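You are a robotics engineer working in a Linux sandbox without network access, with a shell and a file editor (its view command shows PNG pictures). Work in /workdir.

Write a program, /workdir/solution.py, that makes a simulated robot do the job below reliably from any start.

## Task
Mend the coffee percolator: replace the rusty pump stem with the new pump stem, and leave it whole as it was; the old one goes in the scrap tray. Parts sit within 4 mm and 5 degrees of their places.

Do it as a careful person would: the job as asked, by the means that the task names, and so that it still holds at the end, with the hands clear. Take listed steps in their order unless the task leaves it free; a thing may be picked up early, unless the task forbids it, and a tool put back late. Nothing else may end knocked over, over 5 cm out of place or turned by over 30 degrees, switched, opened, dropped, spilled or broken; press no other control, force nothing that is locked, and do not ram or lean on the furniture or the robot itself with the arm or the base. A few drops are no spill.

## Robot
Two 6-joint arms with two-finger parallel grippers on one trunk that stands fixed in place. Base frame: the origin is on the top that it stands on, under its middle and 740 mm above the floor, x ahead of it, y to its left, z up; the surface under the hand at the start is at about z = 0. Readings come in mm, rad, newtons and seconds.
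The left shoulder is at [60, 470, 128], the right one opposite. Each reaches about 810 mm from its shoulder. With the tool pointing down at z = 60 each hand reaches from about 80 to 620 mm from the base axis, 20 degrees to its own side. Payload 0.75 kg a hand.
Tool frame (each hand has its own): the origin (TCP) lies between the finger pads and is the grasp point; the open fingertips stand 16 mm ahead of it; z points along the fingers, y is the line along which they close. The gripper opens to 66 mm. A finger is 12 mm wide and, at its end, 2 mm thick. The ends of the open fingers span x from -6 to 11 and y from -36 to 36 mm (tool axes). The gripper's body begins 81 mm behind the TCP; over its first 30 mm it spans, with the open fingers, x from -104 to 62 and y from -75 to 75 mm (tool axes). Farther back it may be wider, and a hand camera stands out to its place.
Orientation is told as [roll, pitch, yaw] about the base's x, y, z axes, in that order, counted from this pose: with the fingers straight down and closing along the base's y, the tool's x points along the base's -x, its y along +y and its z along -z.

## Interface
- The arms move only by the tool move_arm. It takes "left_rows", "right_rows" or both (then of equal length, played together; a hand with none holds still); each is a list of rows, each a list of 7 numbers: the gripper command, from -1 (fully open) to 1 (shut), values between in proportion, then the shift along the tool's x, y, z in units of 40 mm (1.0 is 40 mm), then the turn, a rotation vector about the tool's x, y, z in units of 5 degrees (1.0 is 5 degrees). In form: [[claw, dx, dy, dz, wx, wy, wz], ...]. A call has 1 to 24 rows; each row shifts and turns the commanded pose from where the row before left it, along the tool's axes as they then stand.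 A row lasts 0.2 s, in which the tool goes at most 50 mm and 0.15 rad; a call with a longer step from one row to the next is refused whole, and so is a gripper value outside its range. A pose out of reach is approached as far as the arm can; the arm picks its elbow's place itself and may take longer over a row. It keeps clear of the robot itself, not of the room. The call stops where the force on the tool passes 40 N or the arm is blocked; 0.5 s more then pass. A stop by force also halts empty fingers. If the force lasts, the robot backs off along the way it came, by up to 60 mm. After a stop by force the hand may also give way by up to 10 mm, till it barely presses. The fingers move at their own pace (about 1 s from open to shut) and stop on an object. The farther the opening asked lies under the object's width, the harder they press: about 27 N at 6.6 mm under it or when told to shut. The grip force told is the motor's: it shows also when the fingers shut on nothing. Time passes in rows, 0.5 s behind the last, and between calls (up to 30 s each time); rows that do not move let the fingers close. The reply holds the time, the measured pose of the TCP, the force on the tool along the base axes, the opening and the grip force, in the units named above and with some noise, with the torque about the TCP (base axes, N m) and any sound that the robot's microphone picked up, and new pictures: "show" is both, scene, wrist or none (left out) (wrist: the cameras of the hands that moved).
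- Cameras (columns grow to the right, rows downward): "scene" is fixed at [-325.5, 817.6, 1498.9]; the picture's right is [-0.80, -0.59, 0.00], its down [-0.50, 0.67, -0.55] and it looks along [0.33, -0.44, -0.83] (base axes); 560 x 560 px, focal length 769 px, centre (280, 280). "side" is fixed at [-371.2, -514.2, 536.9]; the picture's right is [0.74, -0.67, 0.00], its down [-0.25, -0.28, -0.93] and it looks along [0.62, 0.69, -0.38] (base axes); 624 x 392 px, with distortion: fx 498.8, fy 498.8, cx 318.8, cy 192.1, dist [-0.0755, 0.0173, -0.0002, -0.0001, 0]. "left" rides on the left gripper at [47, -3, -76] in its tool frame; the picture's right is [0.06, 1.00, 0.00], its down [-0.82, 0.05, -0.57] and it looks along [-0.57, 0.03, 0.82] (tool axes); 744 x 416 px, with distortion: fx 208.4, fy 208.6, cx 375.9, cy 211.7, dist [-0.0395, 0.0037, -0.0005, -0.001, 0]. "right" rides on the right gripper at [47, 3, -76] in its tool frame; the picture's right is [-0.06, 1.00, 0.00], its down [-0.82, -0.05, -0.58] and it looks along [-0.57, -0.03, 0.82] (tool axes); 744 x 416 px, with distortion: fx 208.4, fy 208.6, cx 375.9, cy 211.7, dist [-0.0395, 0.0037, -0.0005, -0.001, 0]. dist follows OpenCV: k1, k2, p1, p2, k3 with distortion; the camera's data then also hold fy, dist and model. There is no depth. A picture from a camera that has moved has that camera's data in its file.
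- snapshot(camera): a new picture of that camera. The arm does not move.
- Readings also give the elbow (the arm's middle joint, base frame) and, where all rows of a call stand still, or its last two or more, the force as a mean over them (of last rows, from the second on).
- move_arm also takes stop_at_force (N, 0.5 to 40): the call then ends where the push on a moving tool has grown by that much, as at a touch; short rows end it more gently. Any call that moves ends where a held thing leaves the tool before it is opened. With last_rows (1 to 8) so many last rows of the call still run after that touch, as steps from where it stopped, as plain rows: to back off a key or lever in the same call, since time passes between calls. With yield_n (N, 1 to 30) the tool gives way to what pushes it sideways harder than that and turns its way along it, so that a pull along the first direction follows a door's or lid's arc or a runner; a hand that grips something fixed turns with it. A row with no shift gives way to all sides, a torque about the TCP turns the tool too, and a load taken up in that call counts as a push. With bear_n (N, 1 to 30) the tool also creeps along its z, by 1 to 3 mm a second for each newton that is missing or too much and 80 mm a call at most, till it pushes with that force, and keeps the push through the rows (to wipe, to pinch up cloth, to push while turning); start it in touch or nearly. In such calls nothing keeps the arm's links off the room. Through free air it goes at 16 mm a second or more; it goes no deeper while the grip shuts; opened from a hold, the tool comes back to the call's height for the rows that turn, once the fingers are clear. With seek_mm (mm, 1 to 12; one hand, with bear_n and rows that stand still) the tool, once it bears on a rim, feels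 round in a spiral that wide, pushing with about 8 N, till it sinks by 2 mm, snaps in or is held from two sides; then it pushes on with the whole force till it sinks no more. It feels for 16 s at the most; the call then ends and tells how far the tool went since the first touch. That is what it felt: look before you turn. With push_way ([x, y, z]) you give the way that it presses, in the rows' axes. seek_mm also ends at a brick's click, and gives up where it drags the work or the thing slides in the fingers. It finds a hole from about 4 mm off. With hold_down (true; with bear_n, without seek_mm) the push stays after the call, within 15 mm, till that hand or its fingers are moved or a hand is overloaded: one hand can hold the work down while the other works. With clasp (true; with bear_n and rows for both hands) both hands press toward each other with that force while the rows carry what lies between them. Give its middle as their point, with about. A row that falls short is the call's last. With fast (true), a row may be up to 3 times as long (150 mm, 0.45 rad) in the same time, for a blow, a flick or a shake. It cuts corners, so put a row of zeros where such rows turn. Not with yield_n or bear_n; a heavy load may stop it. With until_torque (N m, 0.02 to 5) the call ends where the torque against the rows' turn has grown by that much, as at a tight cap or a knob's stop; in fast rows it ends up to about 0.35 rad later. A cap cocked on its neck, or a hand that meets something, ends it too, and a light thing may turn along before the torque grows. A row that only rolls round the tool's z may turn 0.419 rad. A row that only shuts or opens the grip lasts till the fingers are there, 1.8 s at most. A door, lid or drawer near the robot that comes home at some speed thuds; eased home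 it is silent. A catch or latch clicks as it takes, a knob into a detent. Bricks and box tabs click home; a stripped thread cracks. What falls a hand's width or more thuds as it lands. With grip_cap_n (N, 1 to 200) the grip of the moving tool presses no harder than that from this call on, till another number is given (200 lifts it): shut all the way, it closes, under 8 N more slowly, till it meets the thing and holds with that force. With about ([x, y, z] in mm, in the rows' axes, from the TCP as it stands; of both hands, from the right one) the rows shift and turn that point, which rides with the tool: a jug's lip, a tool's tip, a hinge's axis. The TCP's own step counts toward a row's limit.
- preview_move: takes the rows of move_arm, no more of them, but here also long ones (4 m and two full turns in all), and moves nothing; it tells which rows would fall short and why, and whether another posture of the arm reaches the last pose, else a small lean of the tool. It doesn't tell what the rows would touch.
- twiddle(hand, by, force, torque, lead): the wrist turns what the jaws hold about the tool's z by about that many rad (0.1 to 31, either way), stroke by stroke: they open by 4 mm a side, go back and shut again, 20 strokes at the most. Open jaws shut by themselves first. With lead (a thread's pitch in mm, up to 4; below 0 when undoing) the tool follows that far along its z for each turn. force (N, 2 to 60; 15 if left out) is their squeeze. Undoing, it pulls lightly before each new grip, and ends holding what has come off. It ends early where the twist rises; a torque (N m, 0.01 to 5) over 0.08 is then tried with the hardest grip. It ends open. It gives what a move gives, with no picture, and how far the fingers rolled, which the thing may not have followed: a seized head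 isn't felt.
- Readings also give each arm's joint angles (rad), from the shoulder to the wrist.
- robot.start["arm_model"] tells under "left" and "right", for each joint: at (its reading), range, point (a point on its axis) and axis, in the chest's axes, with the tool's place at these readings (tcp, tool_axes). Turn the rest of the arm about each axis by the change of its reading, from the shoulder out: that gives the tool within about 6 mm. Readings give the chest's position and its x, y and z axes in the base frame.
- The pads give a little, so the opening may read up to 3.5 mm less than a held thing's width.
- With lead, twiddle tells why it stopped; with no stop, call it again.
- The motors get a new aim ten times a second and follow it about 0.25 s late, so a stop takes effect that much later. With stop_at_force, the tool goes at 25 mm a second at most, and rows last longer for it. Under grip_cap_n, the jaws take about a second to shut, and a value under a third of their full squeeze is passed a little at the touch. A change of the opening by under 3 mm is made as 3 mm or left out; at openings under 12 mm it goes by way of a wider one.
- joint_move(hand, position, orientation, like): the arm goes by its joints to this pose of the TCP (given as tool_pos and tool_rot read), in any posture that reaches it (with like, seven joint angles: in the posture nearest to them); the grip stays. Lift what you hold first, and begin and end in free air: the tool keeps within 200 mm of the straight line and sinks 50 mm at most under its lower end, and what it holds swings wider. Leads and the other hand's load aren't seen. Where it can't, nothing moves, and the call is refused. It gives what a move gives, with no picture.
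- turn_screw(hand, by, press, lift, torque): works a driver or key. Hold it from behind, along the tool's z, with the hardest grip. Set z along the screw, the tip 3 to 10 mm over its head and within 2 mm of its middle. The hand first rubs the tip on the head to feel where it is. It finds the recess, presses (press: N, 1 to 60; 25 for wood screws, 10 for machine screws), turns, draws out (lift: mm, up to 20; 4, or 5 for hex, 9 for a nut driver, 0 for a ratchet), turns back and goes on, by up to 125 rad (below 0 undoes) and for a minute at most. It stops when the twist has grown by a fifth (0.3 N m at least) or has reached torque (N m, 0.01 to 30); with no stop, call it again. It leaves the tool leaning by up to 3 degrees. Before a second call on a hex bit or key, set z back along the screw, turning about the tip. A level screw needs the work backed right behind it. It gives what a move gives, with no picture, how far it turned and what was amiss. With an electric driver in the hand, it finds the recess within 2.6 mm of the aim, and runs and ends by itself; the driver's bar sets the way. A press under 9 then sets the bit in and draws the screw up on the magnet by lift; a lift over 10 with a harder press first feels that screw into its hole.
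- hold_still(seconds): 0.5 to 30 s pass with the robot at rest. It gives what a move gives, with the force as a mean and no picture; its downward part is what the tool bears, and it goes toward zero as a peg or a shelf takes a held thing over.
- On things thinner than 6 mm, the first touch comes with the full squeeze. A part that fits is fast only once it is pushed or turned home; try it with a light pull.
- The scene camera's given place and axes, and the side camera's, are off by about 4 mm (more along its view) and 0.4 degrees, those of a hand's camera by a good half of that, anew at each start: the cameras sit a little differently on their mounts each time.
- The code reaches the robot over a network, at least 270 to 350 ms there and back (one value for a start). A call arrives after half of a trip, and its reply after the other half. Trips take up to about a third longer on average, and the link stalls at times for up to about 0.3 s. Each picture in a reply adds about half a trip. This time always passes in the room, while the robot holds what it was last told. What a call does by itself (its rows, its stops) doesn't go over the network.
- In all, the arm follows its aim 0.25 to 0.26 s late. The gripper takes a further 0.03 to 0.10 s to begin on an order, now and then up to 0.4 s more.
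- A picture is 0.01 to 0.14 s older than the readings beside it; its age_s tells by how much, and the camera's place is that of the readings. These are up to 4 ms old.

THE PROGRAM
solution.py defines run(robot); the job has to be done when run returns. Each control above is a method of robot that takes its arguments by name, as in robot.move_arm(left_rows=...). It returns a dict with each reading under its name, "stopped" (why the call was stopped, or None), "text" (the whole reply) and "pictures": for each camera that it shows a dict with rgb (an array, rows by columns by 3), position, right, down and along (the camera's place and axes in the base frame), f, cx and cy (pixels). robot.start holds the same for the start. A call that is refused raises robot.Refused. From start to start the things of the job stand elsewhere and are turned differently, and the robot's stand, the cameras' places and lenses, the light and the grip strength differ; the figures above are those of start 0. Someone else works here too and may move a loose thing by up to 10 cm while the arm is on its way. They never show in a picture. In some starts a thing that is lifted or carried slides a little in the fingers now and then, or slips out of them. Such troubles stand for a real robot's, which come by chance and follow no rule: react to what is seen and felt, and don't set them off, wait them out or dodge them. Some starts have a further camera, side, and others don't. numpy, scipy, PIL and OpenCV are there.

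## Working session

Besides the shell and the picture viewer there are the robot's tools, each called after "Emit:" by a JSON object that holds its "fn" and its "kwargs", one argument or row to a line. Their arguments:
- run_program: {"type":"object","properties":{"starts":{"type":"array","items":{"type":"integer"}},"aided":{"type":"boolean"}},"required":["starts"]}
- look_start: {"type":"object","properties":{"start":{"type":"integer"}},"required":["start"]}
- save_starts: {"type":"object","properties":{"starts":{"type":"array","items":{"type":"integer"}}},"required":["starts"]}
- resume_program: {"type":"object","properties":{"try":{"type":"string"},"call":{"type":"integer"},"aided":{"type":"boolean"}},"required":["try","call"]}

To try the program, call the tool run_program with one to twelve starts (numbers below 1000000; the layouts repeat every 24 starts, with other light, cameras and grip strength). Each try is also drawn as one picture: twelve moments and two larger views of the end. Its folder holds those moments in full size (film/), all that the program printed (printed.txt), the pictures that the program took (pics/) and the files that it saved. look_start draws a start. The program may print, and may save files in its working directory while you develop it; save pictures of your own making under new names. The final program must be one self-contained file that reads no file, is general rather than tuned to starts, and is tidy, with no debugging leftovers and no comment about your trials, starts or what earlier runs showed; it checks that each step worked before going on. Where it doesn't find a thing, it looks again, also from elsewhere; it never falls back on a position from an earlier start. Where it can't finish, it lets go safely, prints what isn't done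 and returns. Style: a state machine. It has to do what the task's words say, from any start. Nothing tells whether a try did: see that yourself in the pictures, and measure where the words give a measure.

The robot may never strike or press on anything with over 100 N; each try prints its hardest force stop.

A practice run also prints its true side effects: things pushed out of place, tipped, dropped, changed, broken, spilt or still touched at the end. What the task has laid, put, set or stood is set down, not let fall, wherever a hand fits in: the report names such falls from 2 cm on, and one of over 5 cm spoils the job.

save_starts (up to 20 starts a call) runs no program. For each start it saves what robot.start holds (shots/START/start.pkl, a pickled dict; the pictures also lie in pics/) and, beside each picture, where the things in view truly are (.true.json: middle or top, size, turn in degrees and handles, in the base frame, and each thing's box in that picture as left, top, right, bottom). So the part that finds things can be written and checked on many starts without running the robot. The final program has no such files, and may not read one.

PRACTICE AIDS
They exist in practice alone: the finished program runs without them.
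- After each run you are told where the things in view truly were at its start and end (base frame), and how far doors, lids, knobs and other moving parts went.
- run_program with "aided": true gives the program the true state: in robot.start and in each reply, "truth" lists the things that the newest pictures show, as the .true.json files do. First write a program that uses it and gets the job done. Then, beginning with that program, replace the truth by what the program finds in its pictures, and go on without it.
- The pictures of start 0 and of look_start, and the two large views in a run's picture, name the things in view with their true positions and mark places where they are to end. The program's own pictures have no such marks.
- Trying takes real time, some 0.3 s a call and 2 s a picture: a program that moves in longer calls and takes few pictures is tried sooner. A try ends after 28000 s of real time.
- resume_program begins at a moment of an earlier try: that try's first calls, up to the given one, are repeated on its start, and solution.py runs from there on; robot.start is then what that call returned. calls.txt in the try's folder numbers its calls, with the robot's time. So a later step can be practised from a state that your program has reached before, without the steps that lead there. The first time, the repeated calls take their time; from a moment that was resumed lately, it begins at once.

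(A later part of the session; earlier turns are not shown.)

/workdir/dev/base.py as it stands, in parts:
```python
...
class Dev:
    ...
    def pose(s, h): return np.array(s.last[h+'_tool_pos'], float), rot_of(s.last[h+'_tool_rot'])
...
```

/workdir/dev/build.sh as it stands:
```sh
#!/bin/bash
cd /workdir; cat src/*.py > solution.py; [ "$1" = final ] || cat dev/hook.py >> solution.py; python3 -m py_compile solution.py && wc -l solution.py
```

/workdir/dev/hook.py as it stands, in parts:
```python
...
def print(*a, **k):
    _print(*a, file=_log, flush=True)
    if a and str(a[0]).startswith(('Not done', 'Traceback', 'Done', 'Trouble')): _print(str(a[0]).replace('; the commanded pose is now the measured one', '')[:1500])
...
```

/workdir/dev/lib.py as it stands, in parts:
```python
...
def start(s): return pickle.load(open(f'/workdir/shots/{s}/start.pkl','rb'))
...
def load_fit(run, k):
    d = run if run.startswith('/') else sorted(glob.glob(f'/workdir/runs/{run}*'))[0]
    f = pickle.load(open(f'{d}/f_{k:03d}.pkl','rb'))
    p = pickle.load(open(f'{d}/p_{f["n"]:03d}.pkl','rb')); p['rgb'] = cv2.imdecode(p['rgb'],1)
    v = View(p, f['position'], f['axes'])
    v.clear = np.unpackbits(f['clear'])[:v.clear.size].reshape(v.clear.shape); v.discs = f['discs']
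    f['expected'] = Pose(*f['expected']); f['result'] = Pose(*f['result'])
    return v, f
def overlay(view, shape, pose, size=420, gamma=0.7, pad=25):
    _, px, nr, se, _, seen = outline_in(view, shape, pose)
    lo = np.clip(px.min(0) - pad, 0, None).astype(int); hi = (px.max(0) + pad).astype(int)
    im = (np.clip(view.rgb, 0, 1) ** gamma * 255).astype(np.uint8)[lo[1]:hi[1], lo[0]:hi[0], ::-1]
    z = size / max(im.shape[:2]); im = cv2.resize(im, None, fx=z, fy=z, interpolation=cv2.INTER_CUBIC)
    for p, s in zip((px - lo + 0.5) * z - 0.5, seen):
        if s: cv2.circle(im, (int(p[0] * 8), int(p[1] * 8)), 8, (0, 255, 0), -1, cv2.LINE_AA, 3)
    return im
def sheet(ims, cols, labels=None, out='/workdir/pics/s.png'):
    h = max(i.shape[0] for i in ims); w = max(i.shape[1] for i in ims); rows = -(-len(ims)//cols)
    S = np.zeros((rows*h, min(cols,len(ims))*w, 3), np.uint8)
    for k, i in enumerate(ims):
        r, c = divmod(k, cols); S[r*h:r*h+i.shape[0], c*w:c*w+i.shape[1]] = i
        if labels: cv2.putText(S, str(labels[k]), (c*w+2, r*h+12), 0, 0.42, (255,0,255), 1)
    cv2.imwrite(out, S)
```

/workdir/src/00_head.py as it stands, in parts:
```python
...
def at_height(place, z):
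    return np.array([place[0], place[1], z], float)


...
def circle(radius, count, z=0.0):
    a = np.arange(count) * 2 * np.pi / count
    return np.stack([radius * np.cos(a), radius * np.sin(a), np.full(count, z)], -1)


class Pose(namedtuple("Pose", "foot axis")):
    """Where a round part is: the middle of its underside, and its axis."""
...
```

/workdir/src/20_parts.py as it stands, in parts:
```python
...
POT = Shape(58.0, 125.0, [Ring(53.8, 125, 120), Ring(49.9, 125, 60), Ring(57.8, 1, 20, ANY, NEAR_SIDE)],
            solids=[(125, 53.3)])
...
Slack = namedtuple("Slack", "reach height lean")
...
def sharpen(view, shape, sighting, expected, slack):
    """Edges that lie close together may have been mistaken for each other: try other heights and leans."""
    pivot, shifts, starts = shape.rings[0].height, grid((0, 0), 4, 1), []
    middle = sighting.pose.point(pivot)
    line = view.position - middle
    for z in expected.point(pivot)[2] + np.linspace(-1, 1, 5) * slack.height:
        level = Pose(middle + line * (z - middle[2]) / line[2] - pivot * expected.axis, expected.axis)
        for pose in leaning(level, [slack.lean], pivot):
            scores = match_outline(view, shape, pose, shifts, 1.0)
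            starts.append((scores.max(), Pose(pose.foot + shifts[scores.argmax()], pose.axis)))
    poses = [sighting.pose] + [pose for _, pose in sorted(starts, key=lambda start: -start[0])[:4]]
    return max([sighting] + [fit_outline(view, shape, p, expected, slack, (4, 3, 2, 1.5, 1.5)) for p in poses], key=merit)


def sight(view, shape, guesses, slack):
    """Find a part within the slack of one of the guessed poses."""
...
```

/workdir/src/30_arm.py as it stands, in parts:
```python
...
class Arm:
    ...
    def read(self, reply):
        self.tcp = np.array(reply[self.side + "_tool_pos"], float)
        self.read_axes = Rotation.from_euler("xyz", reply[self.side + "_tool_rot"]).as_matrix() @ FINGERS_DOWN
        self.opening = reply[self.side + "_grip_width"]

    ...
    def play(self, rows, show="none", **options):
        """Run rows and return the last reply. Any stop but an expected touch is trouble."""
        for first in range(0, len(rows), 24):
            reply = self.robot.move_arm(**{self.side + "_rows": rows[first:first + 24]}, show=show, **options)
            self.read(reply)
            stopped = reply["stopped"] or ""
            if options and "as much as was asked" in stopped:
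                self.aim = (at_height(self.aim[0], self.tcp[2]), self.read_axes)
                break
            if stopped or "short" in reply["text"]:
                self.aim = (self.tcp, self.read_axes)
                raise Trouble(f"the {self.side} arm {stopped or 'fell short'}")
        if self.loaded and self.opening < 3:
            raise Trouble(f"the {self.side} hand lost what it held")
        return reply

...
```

```bash
cd /workdir && grep -h RSS runs/012_*/log.txt; grep -v TRUE runs/012_start2/log.txt | grep -v '#' | cut -c1-170 | grep -v " n[1-5] " | head -90
```

```text
RSS 310 cpu 21.224531
RSS 310 cpu 25.112806
RSS 386 cpu 25.921545
RSS 310 cpu 18.396033
RSS 310 cpu 19.308945
RSS 310 cpu 19.774052
>> SURVEY  left tilt 10 spot None
  c3 t5.4 l n10 tcp [291.4 469.3 318.8] lag [ 1.3 -0.6  0.8] F [ 7.8 -0.1  6.3] w 66.0 rot [-0.6 -0.2  0.3] skew [0. 0.]
  c4 t8.2 r n10 tcp [ 290.7 -473.1  318.8] lag [ 0.6 -3.   0.8] F [ 6.5 -0.8  4.3] w 66.0 rot [ 0.8  0.1 -0.2] skew [0. 0.]
>> SEARCH pot left tilt 10 spot None
  c9 t16.6 l n12 tcp [272.6  58.4 261.4] lag [-0.1  1.6  1.4] F [-6.2 10.8 -6.6] w 66.0 rot [ 0.3 -0.2  0.4] skew [0. 0.]
>> SEARCH scrap tray left tilt 10 spot None
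  c11 t21.0 l n7 tcp [341.6 262.9 258.3] lag [-0.8 -1.6 -1.7] F [ 9.4 -7.6  5.3] w 66.0 rot [-0.2  0.2 -0.2] skew [ 1.6 -2. ]
>> SEARCH new stem left tilt 10 spot None
  c13 t27.2 l n7 tcp [289.9 470.6 314. ] lag [-0.2  0.7 -4. ] F [ 2.  -0.1 -3.2] w 66.0 rot [-0.6  0.4 -0.2] skew [ 1.6 -2. ]
  c14 t30.1 r n10 tcp [ 255.5 -180.6  260.9] lag [-0.6 -5.2  0.9] F [-5.7 -8.  -6.9] w 66.0 rot [-0.4  0.  -0.2] skew [0. 0.]
>> TAKE lid left tilt 10 spot [300. 430.   0.]
  c16 t34.7 r n10 tcp [ 287.8 -472.3  313.1] lag [-2.3 -2.2 -4.9] F [-2.2 -0.5 -7.5] w 66.0 rot [0.9 0.5 0. ] skew [0. 0.]
  c17 t38.4 l n13 tcp [297.8  18.4 232.2] lag [-1.   1.3  1.3] F [-5.6 10.7 -4.8] w 55.9 rot [ 0.3 -0.1  0.3] skew [ 1.6 -2. ]
>> PARK lid left tilt 10 spot [300. 430.   0.]
  c29 t59.4 l n22 tcp [300.3 426.9  81.4] lag [ 0.6 -2.7  2.6] F [1.3 0.2 4.9] w 27.9 rot [-0.8 -0.4 -0.1] skew [ 1.5 -1.8]
   !! move_arm ['stopped in row 17 (left hand):']
  c30 t63.8 l n21 tcp [302.  426.3  38.8] lag [ 2.3 -3.3  0. ] F [ 1.3  1.  -2.3] w 27.9 rot [0. 0. 0.] skew [ 1.5 -1.8]
touch lid 0.9
>> TAKE spreader left tilt 10 spot [450. 420.   0.]
  c34 t72.9 l n16 tcp [296.7  17.5 194.5] lag [-2.6 -1.7 -1.1] F [ 1.8 -2.8  4.8] w 37.9 rot [ 0.5  0.1 -0.1] skew [ 1.5 -1.8]
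>> PARK spreader left tilt 10 spot [450. 420.   0.]
  c47 t95.4 l n22 tcp [451.5 414.4  60.8] lag [ 1.5 -5.5  0.3] F [ 3.  -0.4  5.1] w 18.2 rot [-0.1  0.1 -0.5] skew [ 1.5 -1.7]
   !! move_arm ['stopped in row 17 (left hand):']
  c48 t99.7 l n20 tcp [452.  414.5  19.6] lag [ 2.  -5.4  0. ] F [ 2.5 -0.7  1.6] w 18.2 rot [0. 0. 0.] skew [ 1.5 -1.7]
touch spreader -0.6
>> TAKE basket left tilt 10 spot [560. 310.   0.]
  c52 t109.2 l n18 tcp [302.   14.9 175.5] lag [ 2.7 -4.5  2.1] F [ 1.2 -2.8  5.9] w 34.2 rot [ 0.4 -0.6 -0.1] skew [ 1.7 -1.8]
  c64 t127.3 l n8 tcp [297.   22.1 182.5] lag [  1.3  -3.1 -18.4] F [ 0.5 -2.2 -8. ] w 16.0 rot [2.4 0.3 0.4] skew [ 1.6 -1.8]
>> PARK basket left tilt 10 spot [560. 310.   0.]
  c66 t133.9 l n21 tcp [562.4 306.5  86.4] lag [ 2.8 -3.6  5.9] F [ 2.5 -1.1  4.8] w 16.0 rot [-0.1 -0.2 -0.1] skew [ 1.6 -1.6]
   !! move_arm ['stopped in row 19 (left hand):']
  c67 t138.6 l n22 tcp [564.6 304.5  39.2] lag [ 5.  -5.6  0. ] F [-1.9 -0.1 -0.9] w 16.0 rot [0. 0. 0.] skew [ 1.6 -1.6]
touch basket -0.3
>> TAKE rusty stem left tilt 10 spot [560. 310.   0.]
  c71 t147.7 l n16 tcp [300.1  11.  179.7] lag [ 1.3 -8.6  4.4] F [ 1.3 -3.   6.1] w 32.0 rot [ 0.1 -0.7 -0.1] skew [ 1.6 -1.8]
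  c83 t166.1 l n12 tcp [297.   25.1 256.4] lag [ 4.4 -3.  -1.4] F [ -8.7  17.9 -10.5] w 8.2 rot [ 0.7 -0.5  0.6] skew [ 1.7 -1.8]
>> SCRAP rusty stem left tilt 10 spot [560. 310.   0.]
  c85 t170.6 l n11 tcp [332.  269.5 255. ] lag [ 5.7 -7.9 -0.2] F [ 9.5 -8.1  5.3] w 8.2 rot [ 0.6 -0.2  0.2] skew [ 1.5 -1.7]
  c87 t174.5 l n8 tcp [382.3 228.5 145.5] lag [ 3.5 -6.4  5.9] F [ 0.9 -2.2  4.8] w 8.2 rot [-0.2 -0.7 -0. ] skew [ 1.6 -1.6]
   !! move_arm ['stopped in row 18 (left hand):']
  c88 t178.9 l n22 tcp [384.3 228.1 100.6] lag [ 5.5 -6.8  0. ] F [-0.8  0.6 -2. ] w 8.2 rot [0. 0. 0.] skew [ 1.6 -1.6]
touch rusty stem 1.9
  c90 t182.5 l n6 tcp [382.1 230.5 167.9] lag [  3.3  -4.4 -10.1] F [ 0.6 -1.1 -7. ] w 24.1 rot [ 1.6  1.8 -0.1] skew [ 1.6 -1.6]
>> TAKE new stem right tilt 18 spot [560. 310.   0.]
  c92 t187.1 l n10 tcp [298.9 462.9 316. ] lag [ 8.8 -7.  -2. ] F [-0.2  0.  -7.4] w 24.1 rot [ 0.1  1.3 -0.1] skew [ 1.5 -1.7]
  c93 t190.2 r n11 tcp [ 275.3 -137.9  179.3] lag [-1.2 -1.6  3.6] F [1.2 1.  4.6] w 38.1 rot [ 0.5 -0.4  0. ] skew [0. 0.]
  c104 t206.8 r n12 tcp [ 277.1 -151.7  249.3] lag [-2.7 -0.6 -8.1] F [ 0.1  1.  -7.9] w 8.2 rot [-0.9  0.7  0.3] skew [1.8 2.6]
>> FIT new stem right tilt 18 spot [560. 310.   0.]
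  c106 t210.6 r n7 tcp [295.9  15.3 254.8] lag [-2.7 -3.7 -1.1] F [ -8.8 -16.5  -9.5] w 8.2 rot [-0.4  0.2  0. ] skew [1.8 2.6]
   !! move_arm ['stopped in row 13 (right hand)']
  c121 t231.8 r n16 tcp [290.3  22.4 104.1] lag [2.6 0.4 0. ] F [-0.4 -1.3 -1. ] w 8.2 rot [0. 0. 0.] skew [1.8 2.6]
touch new stem 1.8
  c123 t235.4 r n6 tcp [288.   21.7 168.1] lag [  0.3  -0.3 -13.9] F [ 0.3  2.6 -7.6] w 24.1 rot [-1.6  0.8  0.4] skew [1.8 2.6]
>> INSPECT new stem right tilt 18 spot [560. 310.   0.]
inspect new stem [-0.5  1.5  0.1] 1.6 0.1
>> TAKE basket left tilt 10 spot [560. 310.   0.]
  c125 t241.2 r n16 tcp [ 290.6 -471.3  314.3] lag [ 0.5 -1.2 -3.7] F [-2.2  0.9 -7.8] w 24.1 rot [0.8 0.7 0. ] skew [1.8 2.6]
  c126 t244.7 l n12 tcp [572.6 299.3 150.1] lag [ 7.6 -5.4  0.1] F [ 5.7 -2.4  4.2] w 34.2 rot [0.  0.7 0.2] skew [ 1.7 -1.4]
  c128 t248.6 l n7 tcp [563.8 303.1  81. ] lag [ 5.8 -7.6 -4.2] F [12.  -4.5  3.1] w 34.2 rot [ 0.4  1.4 -0.1] skew [ 1.6 -1.4]
  c136 t261.1 l n12 tcp [565.3 305.  187.4] lag [  7.4  -6.1 -13.3] F [-4.9  0.8 -8.3] w 16.0 rot [0.6 2.3 0.3] skew [ 1.6 -1.5]
>> FIT basket left tilt 10 spot [560. 310.   0.]
  c138 t266.8 l n16 tcp [296.8  18.8 200.3] lag [ 7.  -3.9  0.5] F [-6.7 11.7 -4.7] w 16.0 rot [1.1 0.5 0.3] skew [ 1.7 -1.8]
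   !! move_arm ['stopped in row 4 (left hand): ']
  c158 t291.7 l n7 tcp [299.3  19.2  98.3] lag [ 8.  -8.2  0. ] F [-0.4  0.6 -0.7] w 16.0 rot [0. 0. 0.] skew [ 1.7 -1.8]
touch basket 0.1
>> INSPECT basket left tilt 10 spot [560. 310.   0.]
inspect basket [ 0.4 -0.5  0.6] 0.6 0.3
>> TAKE spreader left tilt 10 spot [560. 310.   0.]
  c162 t300.8 l n16 tcp [459.7 414.5 158. ] lag [ 8.5 -5.4  8. ] F [ 1.7 -0.2  5.2] w 37.9 rot [-0.3  0.1  0.1] skew [ 1.6 -1.6]
  c164 t305.3 l n10 tcp [452.  418.1  65.5] lag [ 7.  -8.7  6.1] F [ 2.1 -1.3  5.5] w 37.9 rot [-0.7  0.1 -0. ] skew [ 1.6 -2.3]
  c172 t317.9 l n12 tcp [448.4 419.9 173. ] lag [ 4.4 -7.8 -9.2] F [ 0.8 -0.4 -7.3] w 18.2 rot [-0.2  1.9  0.3] skew [ 1.5 -1.5]
>> FIT spreader left tilt 10 spot [560. 310.   0.]
  c174 t323.8 l n18 tcp [306.   12.3 182.8] lag [ 6.8 -6.7  1.8] F [-8.6 18.  -7.4] w 18.2 rot [0.7 0.5 0.2] skew [ 1.6 -1.8]
   !! move_arm ['stopped in row 4 (left hand): ']
  c190 t343.8 l n8 tcp [299.8  18.  119.4] lag [ 7.2 -8.1  0. ] F [-0.5  2.1 -0.4] w 18.2 rot [0. 0. 0.] skew [ 1.6 -1.8]
touch spreader 0.4
>> INSPECT spreader left tilt 10 spot [560. 310.   0.]
inspect spreader [ 0.2 -0.6  0.6] 0.7 0.3
>> TAKE lid left tilt 10 spot [560. 310.   0.]
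  c194 t352.8 l n16 tcp [308.4 417.4 158.2] lag [ 5.8 -9.6  8.2] F [ 1.4 -0.5  5.6] w 56.3 rot [-0.2 -0.4  0.2] skew [ 1.5 -1.7]
  c196 t356.9 l n8 tcp [304.4 428.3  84.6] lag [ 5.7 -8.8  7.2] F [ 1.8 -1.2  6.1] w 56.3 rot [-0.4 -0.4  0.1] skew [ 1.7 -1.9]
  c204 t369.5 l n12 tcp [299.5 428.7 198.2] lag [ 2.6 -6.4 -1.2] F [ 1.1 -0.8 -9.7] w 27.7 rot [0.1 1.  0.5] skew [ 1.4 -1.7]
>> FIT lid left tilt 10 spot [560. 310.   0.]
  c206 t375.1 l n17 tcp [307.7  14.1 200.3] lag [ 8.4 -4.6  2.3] F [-9.2 17.7 -8.9] w 27.7 rot [0.7 0.1 0.8] skew [ 1.6 -1.8]
  c209 t381.6 l n10 tcp [266.1  -9.1 199.4] lag [ 8.9 -4.7  1.4] F [-8.  20.2 -9.5] w 27.7 rot [ 0.6 -0.   0.5] skew [ 1.6 -1.8]
   !! move_arm ['stopped in row 6 (left hand): ']
  c219 t394.7 l n9 tcp [300.   18.4 155.7] lag [ 9.6 -7.   0. ] F [ 2.3 -5.5  2.6] w 27.7 rot [0. 0. 0.] skew [ 1.6 -1.8]
touch lid 1.5
>> INSPECT lid left tilt 10 spot [560. 310.   0.]
inspect lid [ 0.5 -0.3  1.1] 0.6 0.3
```

```bash
cd /workdir && grep -B14 -A30 Trouble runs/012_start10/log.txt | cut -c1-260; grep -B8 -A22 Trouble runs/012_start1/log.txt | cut -c1-260
```

```text
  c169 t307.6 l n5 tcp [243.   70.3 180.7] lag [ 5.2 -5.9 -0.7] F [-6.3 12.  -5.2] w 18.3 rot [ 0.9  0.3 -0.2] skew [ 1.2 -0.6]
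   #062 pic52 SPREADER r4 g1 sup 0.90 n 89 h 119 foot [242.9  70.1 159.6] d [-0.1  0.1  0.1] lean [ 0.5 -1. ]
   #063 pic52 POT r25 g1 sup 0.97 n 74 h 0 foot [192.   63.3  -3.1] d [-0.1  1.7 -0.2] lean [-0. -0.]
  c171 t311.8 l n10 tcp [152.9  41.6 179.9] lag [ 6.8 -5.9 -1.5] F [-1.1  9.9 -5.2] w 18.3 rot [ 1.2  0.3 -0. ] skew [ 1.2 -0.6]
   #064 pic53 SPREADER r4 g1 sup 0.95 n 94 h 118 foot [152.9  41.7 158.7] d [-0.  0.  0.] lean [ 0.1 -1.4]
   #065 pic53 POT r25 g1 sup 0.92 n 85 h 0 foot [192.8  60.   -2.7] d [ 0.9 -3.3  0.2] lean [-0.  0.]
  c173 t315.0 l n5 tcp [192.8  57.9 177. ] lag [ 7.2 -9.5 -4.4] F [  3.8 -16.    2.4] w 18.3 rot [ 1.7  0.3 -0. ] skew [ 1.2 -0.6]
  c174 t316.2 l n2 tcp [191.9  61.9 165.6] lag [ 7.1 -9.2 -3.5] F [  3.1 -14.2   1.5] w 18.3 rot [ 1.7  0.5 -0.3] skew [ 1.2 -0.6]
  c175 t317.3 l n1 tcp [191.7  61.8 161.6] lag [ 6.8 -8.9 -1. ] F [  2.6 -10.4   3. ] w 18.1 rot [ 1.3  0.4 -0.3] skew [ 1.2 -0.6]
  c176 t318.3 l n1 tcp [191.9  61.7 158.7] lag [ 6.7 -8.9  0.7] F [ 1.6 -6.8  3.2] w 18.1 rot [ 1.   0.2 -0.3] skew [ 1.2 -0.6]
  c177 t319.4 l n1 tcp [191.9  61.4 157.4] lag [ 6.7 -9.4  2.5] F [ 1.3 -5.2  4.5] w 18.1 rot [ 0.7  0.2 -0.3] skew [ 1.2 -0.6]
   !! move_arm ['stopped in row 1 (left hand): the held thing left the tool; the commanded pose is now the measured one']
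  c178 t320.6 l n1 tcp [191.7  62.  155.9] lag [0. 0. 0.] F [ 0.2  1.3 -1.3] w 0.0 rot [0. 0. 0.] skew [ 1.2 -0.6]
   TRUE [('percopot', [190, 56, 63], 0), ('pumpstem', [193, 62, 63], 0), ('coffebask', [192, 62, 80], 0), ('coffespre', [192, 62, 108], 0), ('percolid', [290, 537, 25], 0), ('rustystem', [301, 328, 63], 0), ('scraptray', [288, 339, 15], 0)]
Trouble at FIT: the left arm stopped in row 1 (left hand): the held thing left the tool; the commanded pose is now the measured one
>> RECOVER spreader left tilt 18 spot [430. 520.   0.]
  c179 t321.9 l n2 tcp [191.7  61.9 156. ] lag [ 0.  -0.1  0.1] F [-0.7  1.4 -0.4] w 0.0 rot [0. 0. 0.] skew [ 1.2 -0.6]
  c180 t323.5 l n2 tcp [191.4  61.8 156.1] lag [-0.3 -0.2  0.2] F [-0.4  0.2  0.3] w 35.1 rot [-0.   0.1 -0.2] skew [ 1.2 -0.6]
  c181 t325.1 l n4 tcp [191.2  61.9 201.5] lag [-0.5 -0.1 -8.5] F [-0.2 -0.8 -7.1] w 35.1 rot [ 1.2  0.5 -0. ] skew [ 1.2 -0.6]
   TRUE [('percopot', [190, 56, 63], 0), ('pumpstem', [193, 62, 63], 0), ('coffebask', [192, 62, 80], 0), ('coffespre', [192, 62, 108], 0), ('percolid', [290, 537, 25], 0), ('rustystem', [301, 328, 63], 0), ('scraptray', [288, 339, 15], 0)]
>> SEARCH spreader left tilt 18 spot [430. 520.   0.]
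  c182 t326.8 l n4 tcp [180.4 107.3 260.1] lag [ 0.3 -4.7  0.1] F [  4.7 -13.    5.3] w 65.9 rot [-0.1 -0.1 -0.2] skew [ 1.2 -0.6]
   #066 pic54 SPREADER r130 g1 sup 0.60 n 88 h 31 foot [183.7  13.6  -7.3] d [ -8.1 -47.7  -4.4] lean [-0.8  6.7]
   #067 pic54 POT r20 g1 sup 0.84 n 168 h 0 foot [191.2  60.   -4. ] d [-1.2 -1.6 -1.1] lean [-0.  0.]
   #068 pic54 SPREADER r36 g175 sup 0.88 n 128 h 144 foot [190.8  59.9  98.6] d [-0.4 -0.2  2.6] lean [-0.   0.2]
   TRUE [('percopot', [190, 56, 63], 0), ('pumpstem', [193, 62, 63], 0), ('coffebask', [192, 62, 80], 0), ('coffespre', [192, 62, 108], 0), ('percolid', [290, 537, 25], 0), ('rustystem', [301, 328, 63], 0), ('scraptray', [288, 339, 15], 0)]
>> TAKE spreader left tilt 10 spot [430. 520.   0.]
  c184 t332.5 l n4 tcp [192.7  60.5 201.8] lag [1.9 0.2 6.7] F [ 0.8 -1.6  5.4] w 38.0 rot [-0.6 -0.   0. ] skew [ 1.2 -0.6]
   #069 pic55 POT r50 g1 sup 0.93 n 169 h 0 foot [192.4  60.9  -3.6] d [ 1.1  0.8 -0.7] lean [-0.1  0.1]
   #070 pic55 SPREADER r20 g1 sup 0.91 n 133 h 198 foot [191.8  60.4  97.6] d [ 0.2 -0.6 -1.4] lean [-0.   0.1]
  c186 t335.9 l n4 tcp [191.   59.8 166.4] lag [ 0.8 -0.5  6.5] F [ 0.2 -2.1  5.6] w 38.0 rot [-0.5 -0.2 -0. ] skew [ 1.3 -0.5]
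   #071 pic56 POT r10 g1 sup 0.94 n 151 h 0 foot [192.2  61.7  -3.1] d [0.2 0.5 0.5] lean [ 0.1 -0. ]
   #072 pic56 SPREADER r10 g1 sup 0.92 n 121 h 191 foot [192.2  60.8  97.6] d [-0.  -0.1 -0.5] lean [-0.1  0.1]
  c188 t338.6 l n3 tcp [190.3  59.6 141.7] lag [-1.  -1.7  6.7] F [ 0.2 -1.6  5.5] w 38.0 rot [-0.7 -0.3 -0.1] skew [ 1.2 -0.5]
   #073 pic57 POT r10 g1 sup 0.99 n 146 h 0 foot [192.5  61.9  -2.8] d [0.1 0.4 0.2] lean [-0.1 -0. ]
   #074 pic57 SPREADER r10 g1 sup 0.91 n 111 h 168 foot [191.9  60.9  97.6] d [-0.  -0.1 -0.3] lean [-0.2  0.1]
  c190 t341.1 l n2 tcp [192.4  61.  129.1] lag [-0.5 -1.7  6.8] F [-1.  -1.2  5.8] w 38.0 rot [-0.7 -0.3 -0.1] skew [ 1.4 -0.5]
  c191 t342.2 l n1 tcp [191.9  61.8 122.3] lag [-0.4 -0.9  6.5] F [ 0.9 -2.8  5.6] w 38.0 rot [-0.7 -0.3 -0.1] skew [ 1.4 -0.5]
  c192 t343.2 l n1 tcp [192.3  61.2 119.3] lag [ 0.  -0.6  6.6] F [-0.3 -0.4  5.2] w 38.0 rot [-0.6 -0.3 -0.2] skew [ 1.4 -0.5]
  c193 t344.9 l n2 tcp [192.5  61.3 118.8] lag [ 0.2 -0.5  6.1] F [ 0.4 -1.2  5.5] w 18.1 rot [-0.6 -0.3 -0.1] skew [ 1.4 -0.5]
  c194 t346.7 l n5 tcp [192.2  62.1 171.2] lag [ -0.1   0.3 -10.5] F [ 0.  -0.8 -6.8] w 18.1 rot [ 1.2  0.2 -0.1] skew [ 1.4 -0.5]
   #075 pic58 SPREADER r4 g1 sup 0.94 n 93 h 118 foot [192.   62.7 150.5] d [0.3 0.3 0. ] lean [ 0.5 -1.1]
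   TRUE [('percopot', [190, 56, 63], 0), ('pumpstem', [192, 65, 63], 0), ('coffebask', [192, 64, 80], 0), ('coffespre', [192, 64, 161], 1), ('percolid', [290, 537, 25], 0), ('rustystem', [301, 328, 63], 0), ('scraptray', [288, 339, 15], 0)]
>> FIT spreader left tilt 10 spot [430. 520.   0.]
  c196 t349.0 l n1 tcp [192.1  61.9 173.4] lag [-0.2  0.3 -8.3] F [-0.1  1.1 -7.2] w 18.1 rot [ 1.1  0.5 -0.2] skew [ 1.4 -0.5]
  c212 t381.6 r n5 tcp [ 98.2 -60.9 197.1] lag [-0.6  1.3 -1. ] F [ -0.4 -13.4  -7.4] w 28.1 rot [-0.7  0.1 -0.2] skew [-1.6 -2. ]
   #071 pic59 LID r4 g1 sup 0.67 n 66 h 0 foot [ 97.  -61.6 155.2] d [-1.3 -0.  -4. ] lean [2.3 2.6]
   #072 pic59 LID r6 g81 sup 0.99 n 102 h 0 foot [ 98.4 -61.4 151.6] d [  0.1   0.2 -11.7] lean [-0.2  0.4]
   #073 pic59 POT r25 g1 sup 0.99 n 85 h 0 foot [147.2 -71.3  -4.2] d [ 1.6  1.9 -0.1] lean [-0. -0.]
  c214 t386.4 r n10 tcp [190.2 -79.2 195.8] lag [-2.3  4.  -2.3] F [ 1.3  2.  -0.5] w 28.1 rot [-1.1  0.1 -0.2] skew [-1.6 -2. ]
   #074 pic60 LID r4 g1 sup 0.99 n 102 h 0 foot [190.2 -80.2 149.9] d [ 0.   0.  -0.2] lean [-0.1  0.5]
   #075 pic60 POT r25 g1 sup 0.52 n 48 h 0 foot [148.3 -74.9  -5. ] d [ 1.  -3.6 -0.9] lean [-0.  0.]
   TRUE [('percopot', [142, -75, 63], 0), ('pumpstem', [141, -66, 63], 0), ('coffespre', [140, -66, 108], 0), ('percolid', [186, -74, 177], 1), ('rustystem', [160, 184, 63], 0), ('scraptray', [161, 190, 15], 0)]
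Trouble at FIT: the pot is not where it was
>> RECOVER lid right tilt 10 spot [360.   0.   0.]
  c216 t389.2 r n2 tcp [190.1 -79.2 195.9] lag [-2.4  4.  -2.2] F [-0.3  3.5 -1. ] w 28.1 rot [-1.1  0.1 -0.2] skew [-1.6 -2. ]
  c217 t390.3 r n1 tcp [189.7 -79.6 200.9] lag [-2.8  3.6 -5. ] F [-2.1 -5.7 -7.6] w 28.1 rot [-1.4  0.2 -0.1] skew [-1.6 -2. ]
   #076 pic61 LID r4 g1 sup 0.96 n 99 h 0 foot [189.7 -80.7 155.3] d [-0.   0.  -0.1] lean [0. 1.]
   TRUE [('percopot', [142, -75, 63], 0), ('pumpstem', [141, -66, 63], 0), ('coffespre', [140, -66, 108], 0), ('percolid', [186, -75, 182], 1), ('rustystem', [160, 184, 63], 0), ('scraptray', [161, 190, 15], 0)]
>> SEARCH pot right tilt 10 spot [360.   0.   0.]
  c219 t395.6 r n15 tcp [ 287.4 -467.4  320. ] lag [-2.8  2.7  1.9] F [ -6.2   0.6 -10.8] w 28.1 rot [ 0.   0.8 -0.1] skew [-1.2 -1.3]
  c220 t399.5 l n15 tcp [143.3 -24.1 255.7] lag [-0.6 -0.4 -4.3] F [ -3.2  16.5 -10.3] w 65.7 rot [1.1 0.2 0.2] skew [-3.8 -1. ]
   #077 pic62 POT r130 g1 sup 0.93 n 185 h 0 foot [143.9 -59.2   3.4] d [-3.4 12.1 -0.9] lean [-0.1  0. ]
   TRUE [('percopot', [142, -75, 63], 0), ('pumpstem', [141, -66, 63], 0), ('coffespre', [140, -66, 108], 0), ('percolid', [287, -466, 299], 1), ('scraptray', [161, 190, 15], 0)]
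>> FIT lid right tilt 10 spot [360.   0.   0.]
  c222 t405.0 l n15 tcp [287.8 468.7 314.7] lag [-2.4 -1.2 -3.4] F [ -5.5  -0.6 -10.1] w 65.7 rot [-0.5  0.8 -0.4] skew [-3.7 -0.4]
  c223 t409.8 r n19 tcp [141.6 -59.  203.5] lag [-1.7 -0.4 -2.4] F [ -2.  -12.8  -5. ] w 28.1 rot [-1.4 -0.4 -0.3] skew [-1.6 -2. ]
  c224 t411.7 r n5 tcp [ 96.5 -46.2 204.6] lag [ 0.2  2.6 -1.3] F [ -1.  -14.3  -7.2] w 28.1 rot [-0.9 -0.1  0. ] skew [-1.6 -2. ]
   #078 pic63 LID r4 g1 sup 0.95 n 97 h 0 foot [ 96.7 -47.3 158.9] d [-0.  -0.  -0.1] lean [-0.3  0.9]
   #079 pic63 POT r25 g1 sup 0.99 n 93 h 0 foot [147.7 -71.1  -4.4] d [  4.4 -12.1  -0.3] lean [-0. -0.]
  c226 t415.9 r n10 tcp [187.8 -65.1 199.6] lag [-2.5  3.3 -6.3] F [ 0.7  3.8 -2. ] w 28.1 rot [-1.8  0.1 -0.1] skew [-1.6 -2. ]
   #080 pic64 LID r4 g1 sup 1.00 n 103 h 0 foot [187.6 -66.8 150.8] d [ 0.   0.1 -3.3] lean [0.1 1.6]
   #081 pic64 POT r25 g1 sup 0.97 n 64 h 0 foot [144.8 -73.8  -3.8] d [-2.9 -2.7  0.2] lean [-0.  0.]
  c228 t419.6 r n5 tcp [146.5 -69.5 200.9] lag [-2.5  4.5 -5. ] F [ 4.7 15.9  3.3] w 28.1 rot [-1.6  0.1  0. ] skew [-1.6 -2. ]
  c229 t420.7 r n1 tcp [146.1 -71.8 191.8] lag [-2.6  4.8 -4.6] F [ 2.7 15.   2.9] w 28.1 rot [-1.9  0.2  0.1] skew [-1.6 -2. ]
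  c230 t421.8 r n1 tcp [146.3 -71.5 189.3] lag [-2.6  5.1 -2.2] F [ 1.9 12.5  3.5] w 28.1 rot [-1.5  0.1  0.1] skew [-1.6 -2. ]
```

```bash
cd /workdir && cat > dev/t1.py <<'E'
exec(open('/workdir/dev/lib.py').read())
ims=[]
for k in (75,81):
    v,f=load_fit('012_start1',k)
    ims.append(overlay(v,POT,f['result'],size=600,pad=60))
sheet(ims,2)
E
python3 dev/t1.py
```

```text
(no output)
```

View /workdir/pics/s.png

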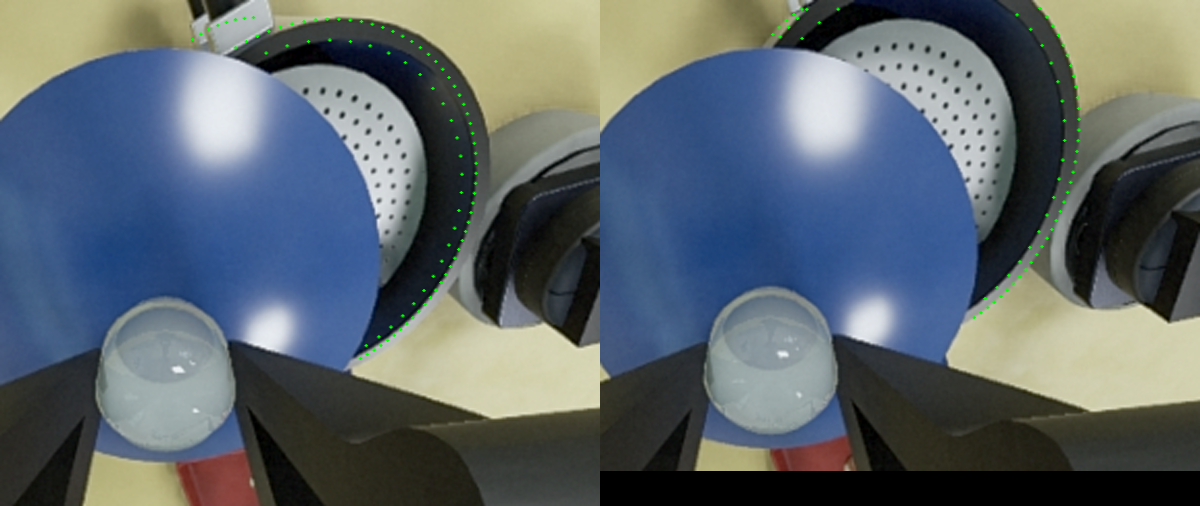

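```bash
cd /workdir && cat > dev/sub.py <<'E'
def sub(p, pairs):
    s=open(p).read()
    for a,b in pairs:
        assert s.count(a)==1,(p,a,s.count(a))
        s=s.replace(a,b)
    open(p,'w').write(s)
E
python3 - <<'E'
exec(open('/workdir/dev/sub.py').read())
sub('src/20_parts.py',[('''    poses = [sighting.pose] + [pose for _, pose in sorted(starts, key=lambda start: -start[0])[:4]]
''','''    poses = [sighting.pose] + [pose for _, pose in sorted(starts, key=lambda start: -start[0])[:4]]
    if sighting.support < 0.85:
        poses += [Pose(sighting.pose.foot + shift, sighting.pose.axis) for shift in circle(4.0, 8)]
'''),
("try other heights and leans.","try other heights, leans and places."),
])
sub('src/30_arm.py',[('''            if options and "as much as was asked" in stopped:
                self.aim = (at_height(self.aim[0], self.tcp[2]), self.read_axes)
                break
            if stopped or "short" in reply["text"]:
                self.aim = (self.tcp, self.read_axes)
                raise''','''            if stopped or "short" in reply["text"]:
                self.aim = (self.tcp, self.read_axes)
                if options and "as much as was asked" in stopped:
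                    break
                raise''')])
E
cat > dev/t1.py <<'E'
exec(open('/workdir/dev/lib.py').read())
v,f=load_fit('012_start1',75)
print(sight(v,POT,[f['expected']],Slack(*f['slack'])))
E
python3 dev/t1.py; dev/build.sh; rm -f runs/00[1-8]*/*.pkl
```

```text
Sighting(pose=Pose(foot=array([148.3 , -74.9 ,  -4.87]), axis=array([-0.,  0.,  1.])), support=np.float64(0.5274725274725275), points=48, holes=0)
1346 solution.py
```

Emit:
{"fn": "run_program", "kwargs": {
  "starts": [14,15,16,17,18,19,20,21,22,23],
  "aided": true
}}

```text
start 14: the program ran to its end; ended at 407 s after 234 calls; force stops 0; side effects: none; picture: runs/013_start14/film.png
truly, at the start (base frame, mm): percolator pot middle [364.0, -76.0, 63.0], turned -100.0 degrees; pump stem middle [159.0, -134.0, 59.0], turned 50.0 degrees; percolator lid middle [365.0, -68.0, 143.0], turned -100.0 degrees; perc scrap top [353.0, 164.0, 4.0], turned -83.0 degrees; scrap tray middle [353.0, 164.0, 15.0], turned -83.0 degrees; leaflet middle [616.0, -69.0, 133.0], turned -91.0 degrees
truly, at the end (base frame, mm): percolator pot middle [364.0, -76.0, 63.0], turned -100.0 degrees; pump stem middle [366.0, -68.0, 63.0], turned 34.0 degrees; percolator lid middle [365.0, -68.0, 143.0], turned -100.0 degrees; rusty pump stem middle [357.0, 159.0, 63.0], turned -50.0 degrees; perc scrap top [353.0, 164.0, 4.0], turned -83.0 degrees; scrap tray middle [353.0, 164.0, 15.0], turned -83.0 degrees
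Trouble at SCRAP: the scrap tray is not where it was
Done: the percolator is mended.

start 15: the program ran to its end; ended at 392 s after 226 calls; force stops 0; side effects: none; picture: runs/013_start15/film.png
truly, at the start (base frame, mm): percolator pot middle [116.0, -162.0, 63.0], turned -89.0 degrees; pump stem middle [264.0, -160.0, 59.0], turned -176.0 degrees; percolator lid middle [115.0, -154.0, 143.0], turned -89.0 degrees; perc scrap top [167.0, 145.0, 4.0], turned -62.0 degrees
truly, at the end (base frame, mm): percolator pot middle [115.0, -162.0, 63.0], turned -89.0 degrees; pump stem middle [114.0, -154.0, 63.0], turned -113.0 degrees; coffee basket middle [114.0, -154.0, 80.0], turned -91.0 degrees; coffee spreader middle [115.0, -154.0, 108.0], turned -96.0 degrees; percolator lid middle [116.0, -154.0, 143.0], turned -89.0 degrees; rusty pump stem middle [166.0, 151.0, 63.0], turned -94.0 degrees; perc scrap top [167.0, 145.0, 4.0], turned -62.0 degrees
Done: the percolator is mended.

start 16: the program ran to its end; ended at 460 s after 231 calls; force stops 0; side effects: perc spreader is still touched; picture: runs/013_start16/film.png
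truly, at the start (base frame, mm): percolator pot middle [212.0, -33.0, 63.0], turned -73.0 degrees; pump stem middle [213.0, -217.0, 59.0], turned 96.0 degrees; percolator lid middle [210.0, -25.0, 143.0], turned -73.0 degrees; perc scrap top [312.0, 193.0, 4.0], turned -79.0 degrees; scrap tray middle [312.0, 193.0, 15.0], turned -79.0 degrees; leaflet middle [635.0, -137.0, 133.0], turned -100.0 degrees
truly, at the end (base frame, mm): percolator pot middle [212.0, -33.0, 63.0], turned -73.0 degrees; pump stem middle [211.0, -25.0, 63.0], turned 112.0 degrees; coffee basket middle [211.0, -26.0, 80.0], turned -73.0 degrees; coffee spreader middle [109.0, -358.0, 36.0], turned 132.0 degrees; percolator lid middle [389.0, -206.0, 25.0], turned -107.0 degrees; rusty pump stem middle [317.0, 184.0, 63.0], turned -49.0 degrees; perc scrap top [312.0, 193.0, 4.0], turned -79.0 degrees; scrap tray middle [312.0, 193.0, 15.0], turned -79.0 degrees
Trouble at FIT: the right arm stopped in row 12 (right hand): the held thing left the tool
Not done: the spreader is not in its place; the lid is not in its place

start 17: the program ran to its end; ended at 397 s after 219 calls; force stops 0; side effects: none; picture: runs/013_start17/film.png
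truly, at the start (base frame, mm): percolator pot middle [210.0, 33.0, 63.0], turned -95.0 degrees; pump stem middle [387.0, -72.0, 59.0], turned 86.0 degrees; percolator lid middle [211.0, 41.0, 143.0], turned -95.0 degrees; perc scrap top [237.0, 314.0, 4.0], turned -80.0 degrees; scrap tray middle [237.0, 314.0, 15.0], turned -80.0 degrees; leaflet middle [607.0, 10.0, 133.0], turned -87.0 degrees
truly, at the end (base frame, mm): percolator pot middle [210.0, 33.0, 63.0], turned -95.0 degrees; pump stem middle [211.0, 41.0, 63.0], turned 111.0 degrees; percolator lid middle [212.0, 42.0, 143.0], turned -95.0 degrees; rusty pump stem middle [241.0, 309.0, 63.0], turned -62.0 degrees; perc scrap top [237.0, 314.0, 4.0], turned -80.0 degrees; scrap tray middle [237.0, 314.0, 15.0], turned -80.0 degrees
Trouble at TAKE: the spreader is not where it was
Done: the percolator is mended.

start 18: the program ran to its end; ended at 385 s after 217 calls; force stops 0; side effects: none; picture: runs/013_start18/film.png
truly, at the start (base frame, mm): percolator pot middle [170.0, -10.0, 63.0], turned -133.0 degrees; pump stem middle [379.0, -106.0, 59.0], turned -177.0 degrees; percolator lid middle [176.0, -4.0, 143.0], turned -133.0 degrees; perc scrap top [141.0, 244.0, 4.0], turned -81.0 degrees; leaflet middle [545.0, 23.0, 133.0], turned -87.0 degrees; scrap tray middle [141.0, 244.0, 15.0], turned -81.0 degrees
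truly, at the end (base frame, mm): percolator pot middle [170.0, -10.0, 63.0], turned -133.0 degrees; pump stem middle [176.0, -4.0, 63.0], turned 171.0 degrees; coffee basket middle [176.0, -4.0, 80.0], turned -141.0 degrees; coffee spreader middle [176.0, -3.0, 108.0], turned -135.0 degrees; percolator lid middle [175.0, -5.0, 143.0], turned -132.0 degrees; rusty pump stem middle [150.0, 241.0, 63.0], turned -124.0 degrees; perc scrap top [141.0, 244.0, 4.0], turned -81.0 degrees; scrap tray middle [141.0, 244.0, 15.0], turned -81.0 degrees
Trouble at SCRAP: the scrap tray is not where it was
Done: the percolator is mended.

start 19: the program ran to its end; ended at 389 s after 216 calls; force stops 0; side effects: none; picture: runs/013_start19/film.png
truly, at the start (base frame, mm): percolator pot middle [253.0, 4.0, 63.0], turned -74.0 degrees; pump stem middle [294.0, -183.0, 59.0], turned -4.0 degrees; percolator lid middle [250.0, 12.0, 143.0], turned -74.0 degrees; perc scrap top [165.0, 250.0, 4.0], turned -90.0 degrees; scrap tray middle [165.0, 250.0, 15.0], turned -90.0 degrees; leaflet middle [554.0, 50.0, 133.0], turned -107.0 degrees
truly, at the end (base frame, mm): percolator pot middle [253.0, 4.0, 63.0], turned -74.0 degrees; pump stem middle [250.0, 12.0, 63.0], turned 17.0 degrees; percolator lid middle [251.0, 11.0, 143.0], turned -74.0 degrees; rusty pump stem middle [168.0, 248.0, 63.0], turned -78.0 degrees; perc scrap top [165.0, 250.0, 4.0], turned -90.0 degrees; scrap tray middle [165.0, 250.0, 15.0], turned -90.0 degrees
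Done: the percolator is mended.

start 20: the program ran to its end; ended at 364 s after 211 calls; force stops 0; side effects: none; picture: runs/013_start20/film.png
truly, at the start (base frame, mm): percolator pot middle [297.0, 27.0, 63.0], turned -148.0 degrees; pump stem middle [424.0, -163.0, 59.0], turned 103.0 degrees; percolator lid middle [304.0, 31.0, 143.0], turned -148.0 degrees; perc scrap top [263.0, 247.0, 4.0], turned -107.0 degrees; scrap tray middle [263.0, 247.0, 15.0], turned -107.0 degrees; leaflet middle [639.0, -141.0, 133.0], turned -98.0 degrees
truly, at the end (base frame, mm): percolator pot middle [297.0, 27.0, 63.0], turned -148.0 degrees; pump stem middle [305.0, 31.0, 63.0], turned 126.0 degrees; percolator lid middle [305.0, 31.0, 143.0], turned -147.0 degrees; rusty pump stem middle [267.0, 242.0, 63.0], turned -136.0 degrees; perc scrap top [263.0, 247.0, 4.0], turned -107.0 degrees; scrap tray middle [263.0, 247.0, 15.0], turned -107.0 degrees
Done: the percolator is mended.

start 21: the program ran to its end; ended at 402 s after 224 calls; force stops 0; side effects: none; picture: runs/013_start21/film.png
truly, at the start (base frame, mm): percolator pot middle [143.0, -20.0, 63.0], turned -88.0 degrees; pump stem middle [283.0, -200.0, 59.0], turned 56.0 degrees; percolator lid middle [143.0, -12.0, 143.0], turned -88.0 degrees; perc scrap top [268.0, 254.0, 4.0], turned -103.0 degrees; scrap tray middle [268.0, 254.0, 15.0], turned -103.0 degrees; leaflet middle [533.0, 84.0, 133.0], turned -93.0 degrees
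truly, at the end (base frame, mm): percolator pot middle [143.0, -20.0, 63.0], turned -88.0 degrees; pump stem middle [143.0, -13.0, 63.0], turned 91.0 degrees; percolator lid middle [143.0, -12.0, 143.0], turned -90.0 degrees; rusty pump stem middle [269.0, 245.0, 63.0], turned -56.0 degrees; perc scrap top [268.0, 254.0, 4.0], turned -103.0 degrees; scrap tray middle [268.0, 254.0, 15.0], turned -103.0 degrees
Trouble at TAKE: the right arm stopped in row 6 (right hand): the held thing left the tool
Done: the percolator is mended.

start 22: the program ran to its end; ended at 404 s after 223 calls; force stops 0; side effects: none; picture: runs/013_start22/film.png
truly, at the start (base frame, mm): percolator pot middle [203.0, 49.0, 63.0], turned -61.0 degrees; pump stem middle [238.0, -122.0, 59.0], turned -102.0 degrees; percolator lid middle [199.0, 57.0, 143.0], turned -61.0 degrees; perc scrap top [242.0, 263.0, 4.0], turned -87.0 degrees; scrap tray middle [242.0, 263.0, 15.0], turned -87.0 degrees; leaflet middle [572.0, 121.0, 133.0], turned -72.0 degrees
truly, at the end (base frame, mm): percolator pot middle [203.0, 50.0, 63.0], turned -61.0 degrees; pump stem middle [201.0, 56.0, 63.0], turned -92.0 degrees; percolator lid middle [200.0, 56.0, 143.0], turned -61.0 degrees; rusty pump stem middle [247.0, 263.0, 63.0], turned -36.0 degrees; perc scrap top [242.0, 263.0, 4.0], turned -87.0 degrees; scrap tray middle [242.0, 263.0, 15.0], turned -87.0 degrees
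Done: the percolator is mended.

start 23: the program ran to its end; ended at 433 s after 260 calls; force stops 0; side effects: none; picture: runs/013_start23/film.png
truly, at the start (base frame, mm): percolator pot middle [178.0, -63.0, 63.0], turned -77.0 degrees; pump stem middle [345.0, -13.0, 59.0], turned -101.0 degrees; percolator lid middle [176.0, -55.0, 143.0], turned -77.0 degrees; perc scrap top [183.0, 198.0, 4.0], turned -102.0 degrees; leaflet middle [524.0, 46.0, 133.0], turned -81.0 degrees; scrap tray middle [183.0, 198.0, 15.0], turned -102.0 degrees
truly, at the end (base frame, mm): percolator pot middle [178.0, -62.0, 63.0], turned -77.0 degrees; pump stem middle [177.0, -55.0, 63.0], turned -92.0 degrees; coffee basket middle [176.0, -55.0, 80.0], turned -72.0 degrees; coffee spreader middle [176.0, -55.0, 108.0], turned -72.0 degrees; percolator lid middle [176.0, -56.0, 143.0], turned -81.0 degrees; rusty pump stem middle [185.0, 189.0, 63.0], turned -66.0 degrees; perc scrap top [183.0, 198.0, 4.0], turned -102.0 degrees; scrap tray middle [183.0, 198.0, 15.0], turned -102.0 degrees
Trouble at TAKE: the right arm stopped in row 8 (right hand): the held thing left the tool
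Trouble at FIT: the lid rests on something
Done: the percolator is mended.
```

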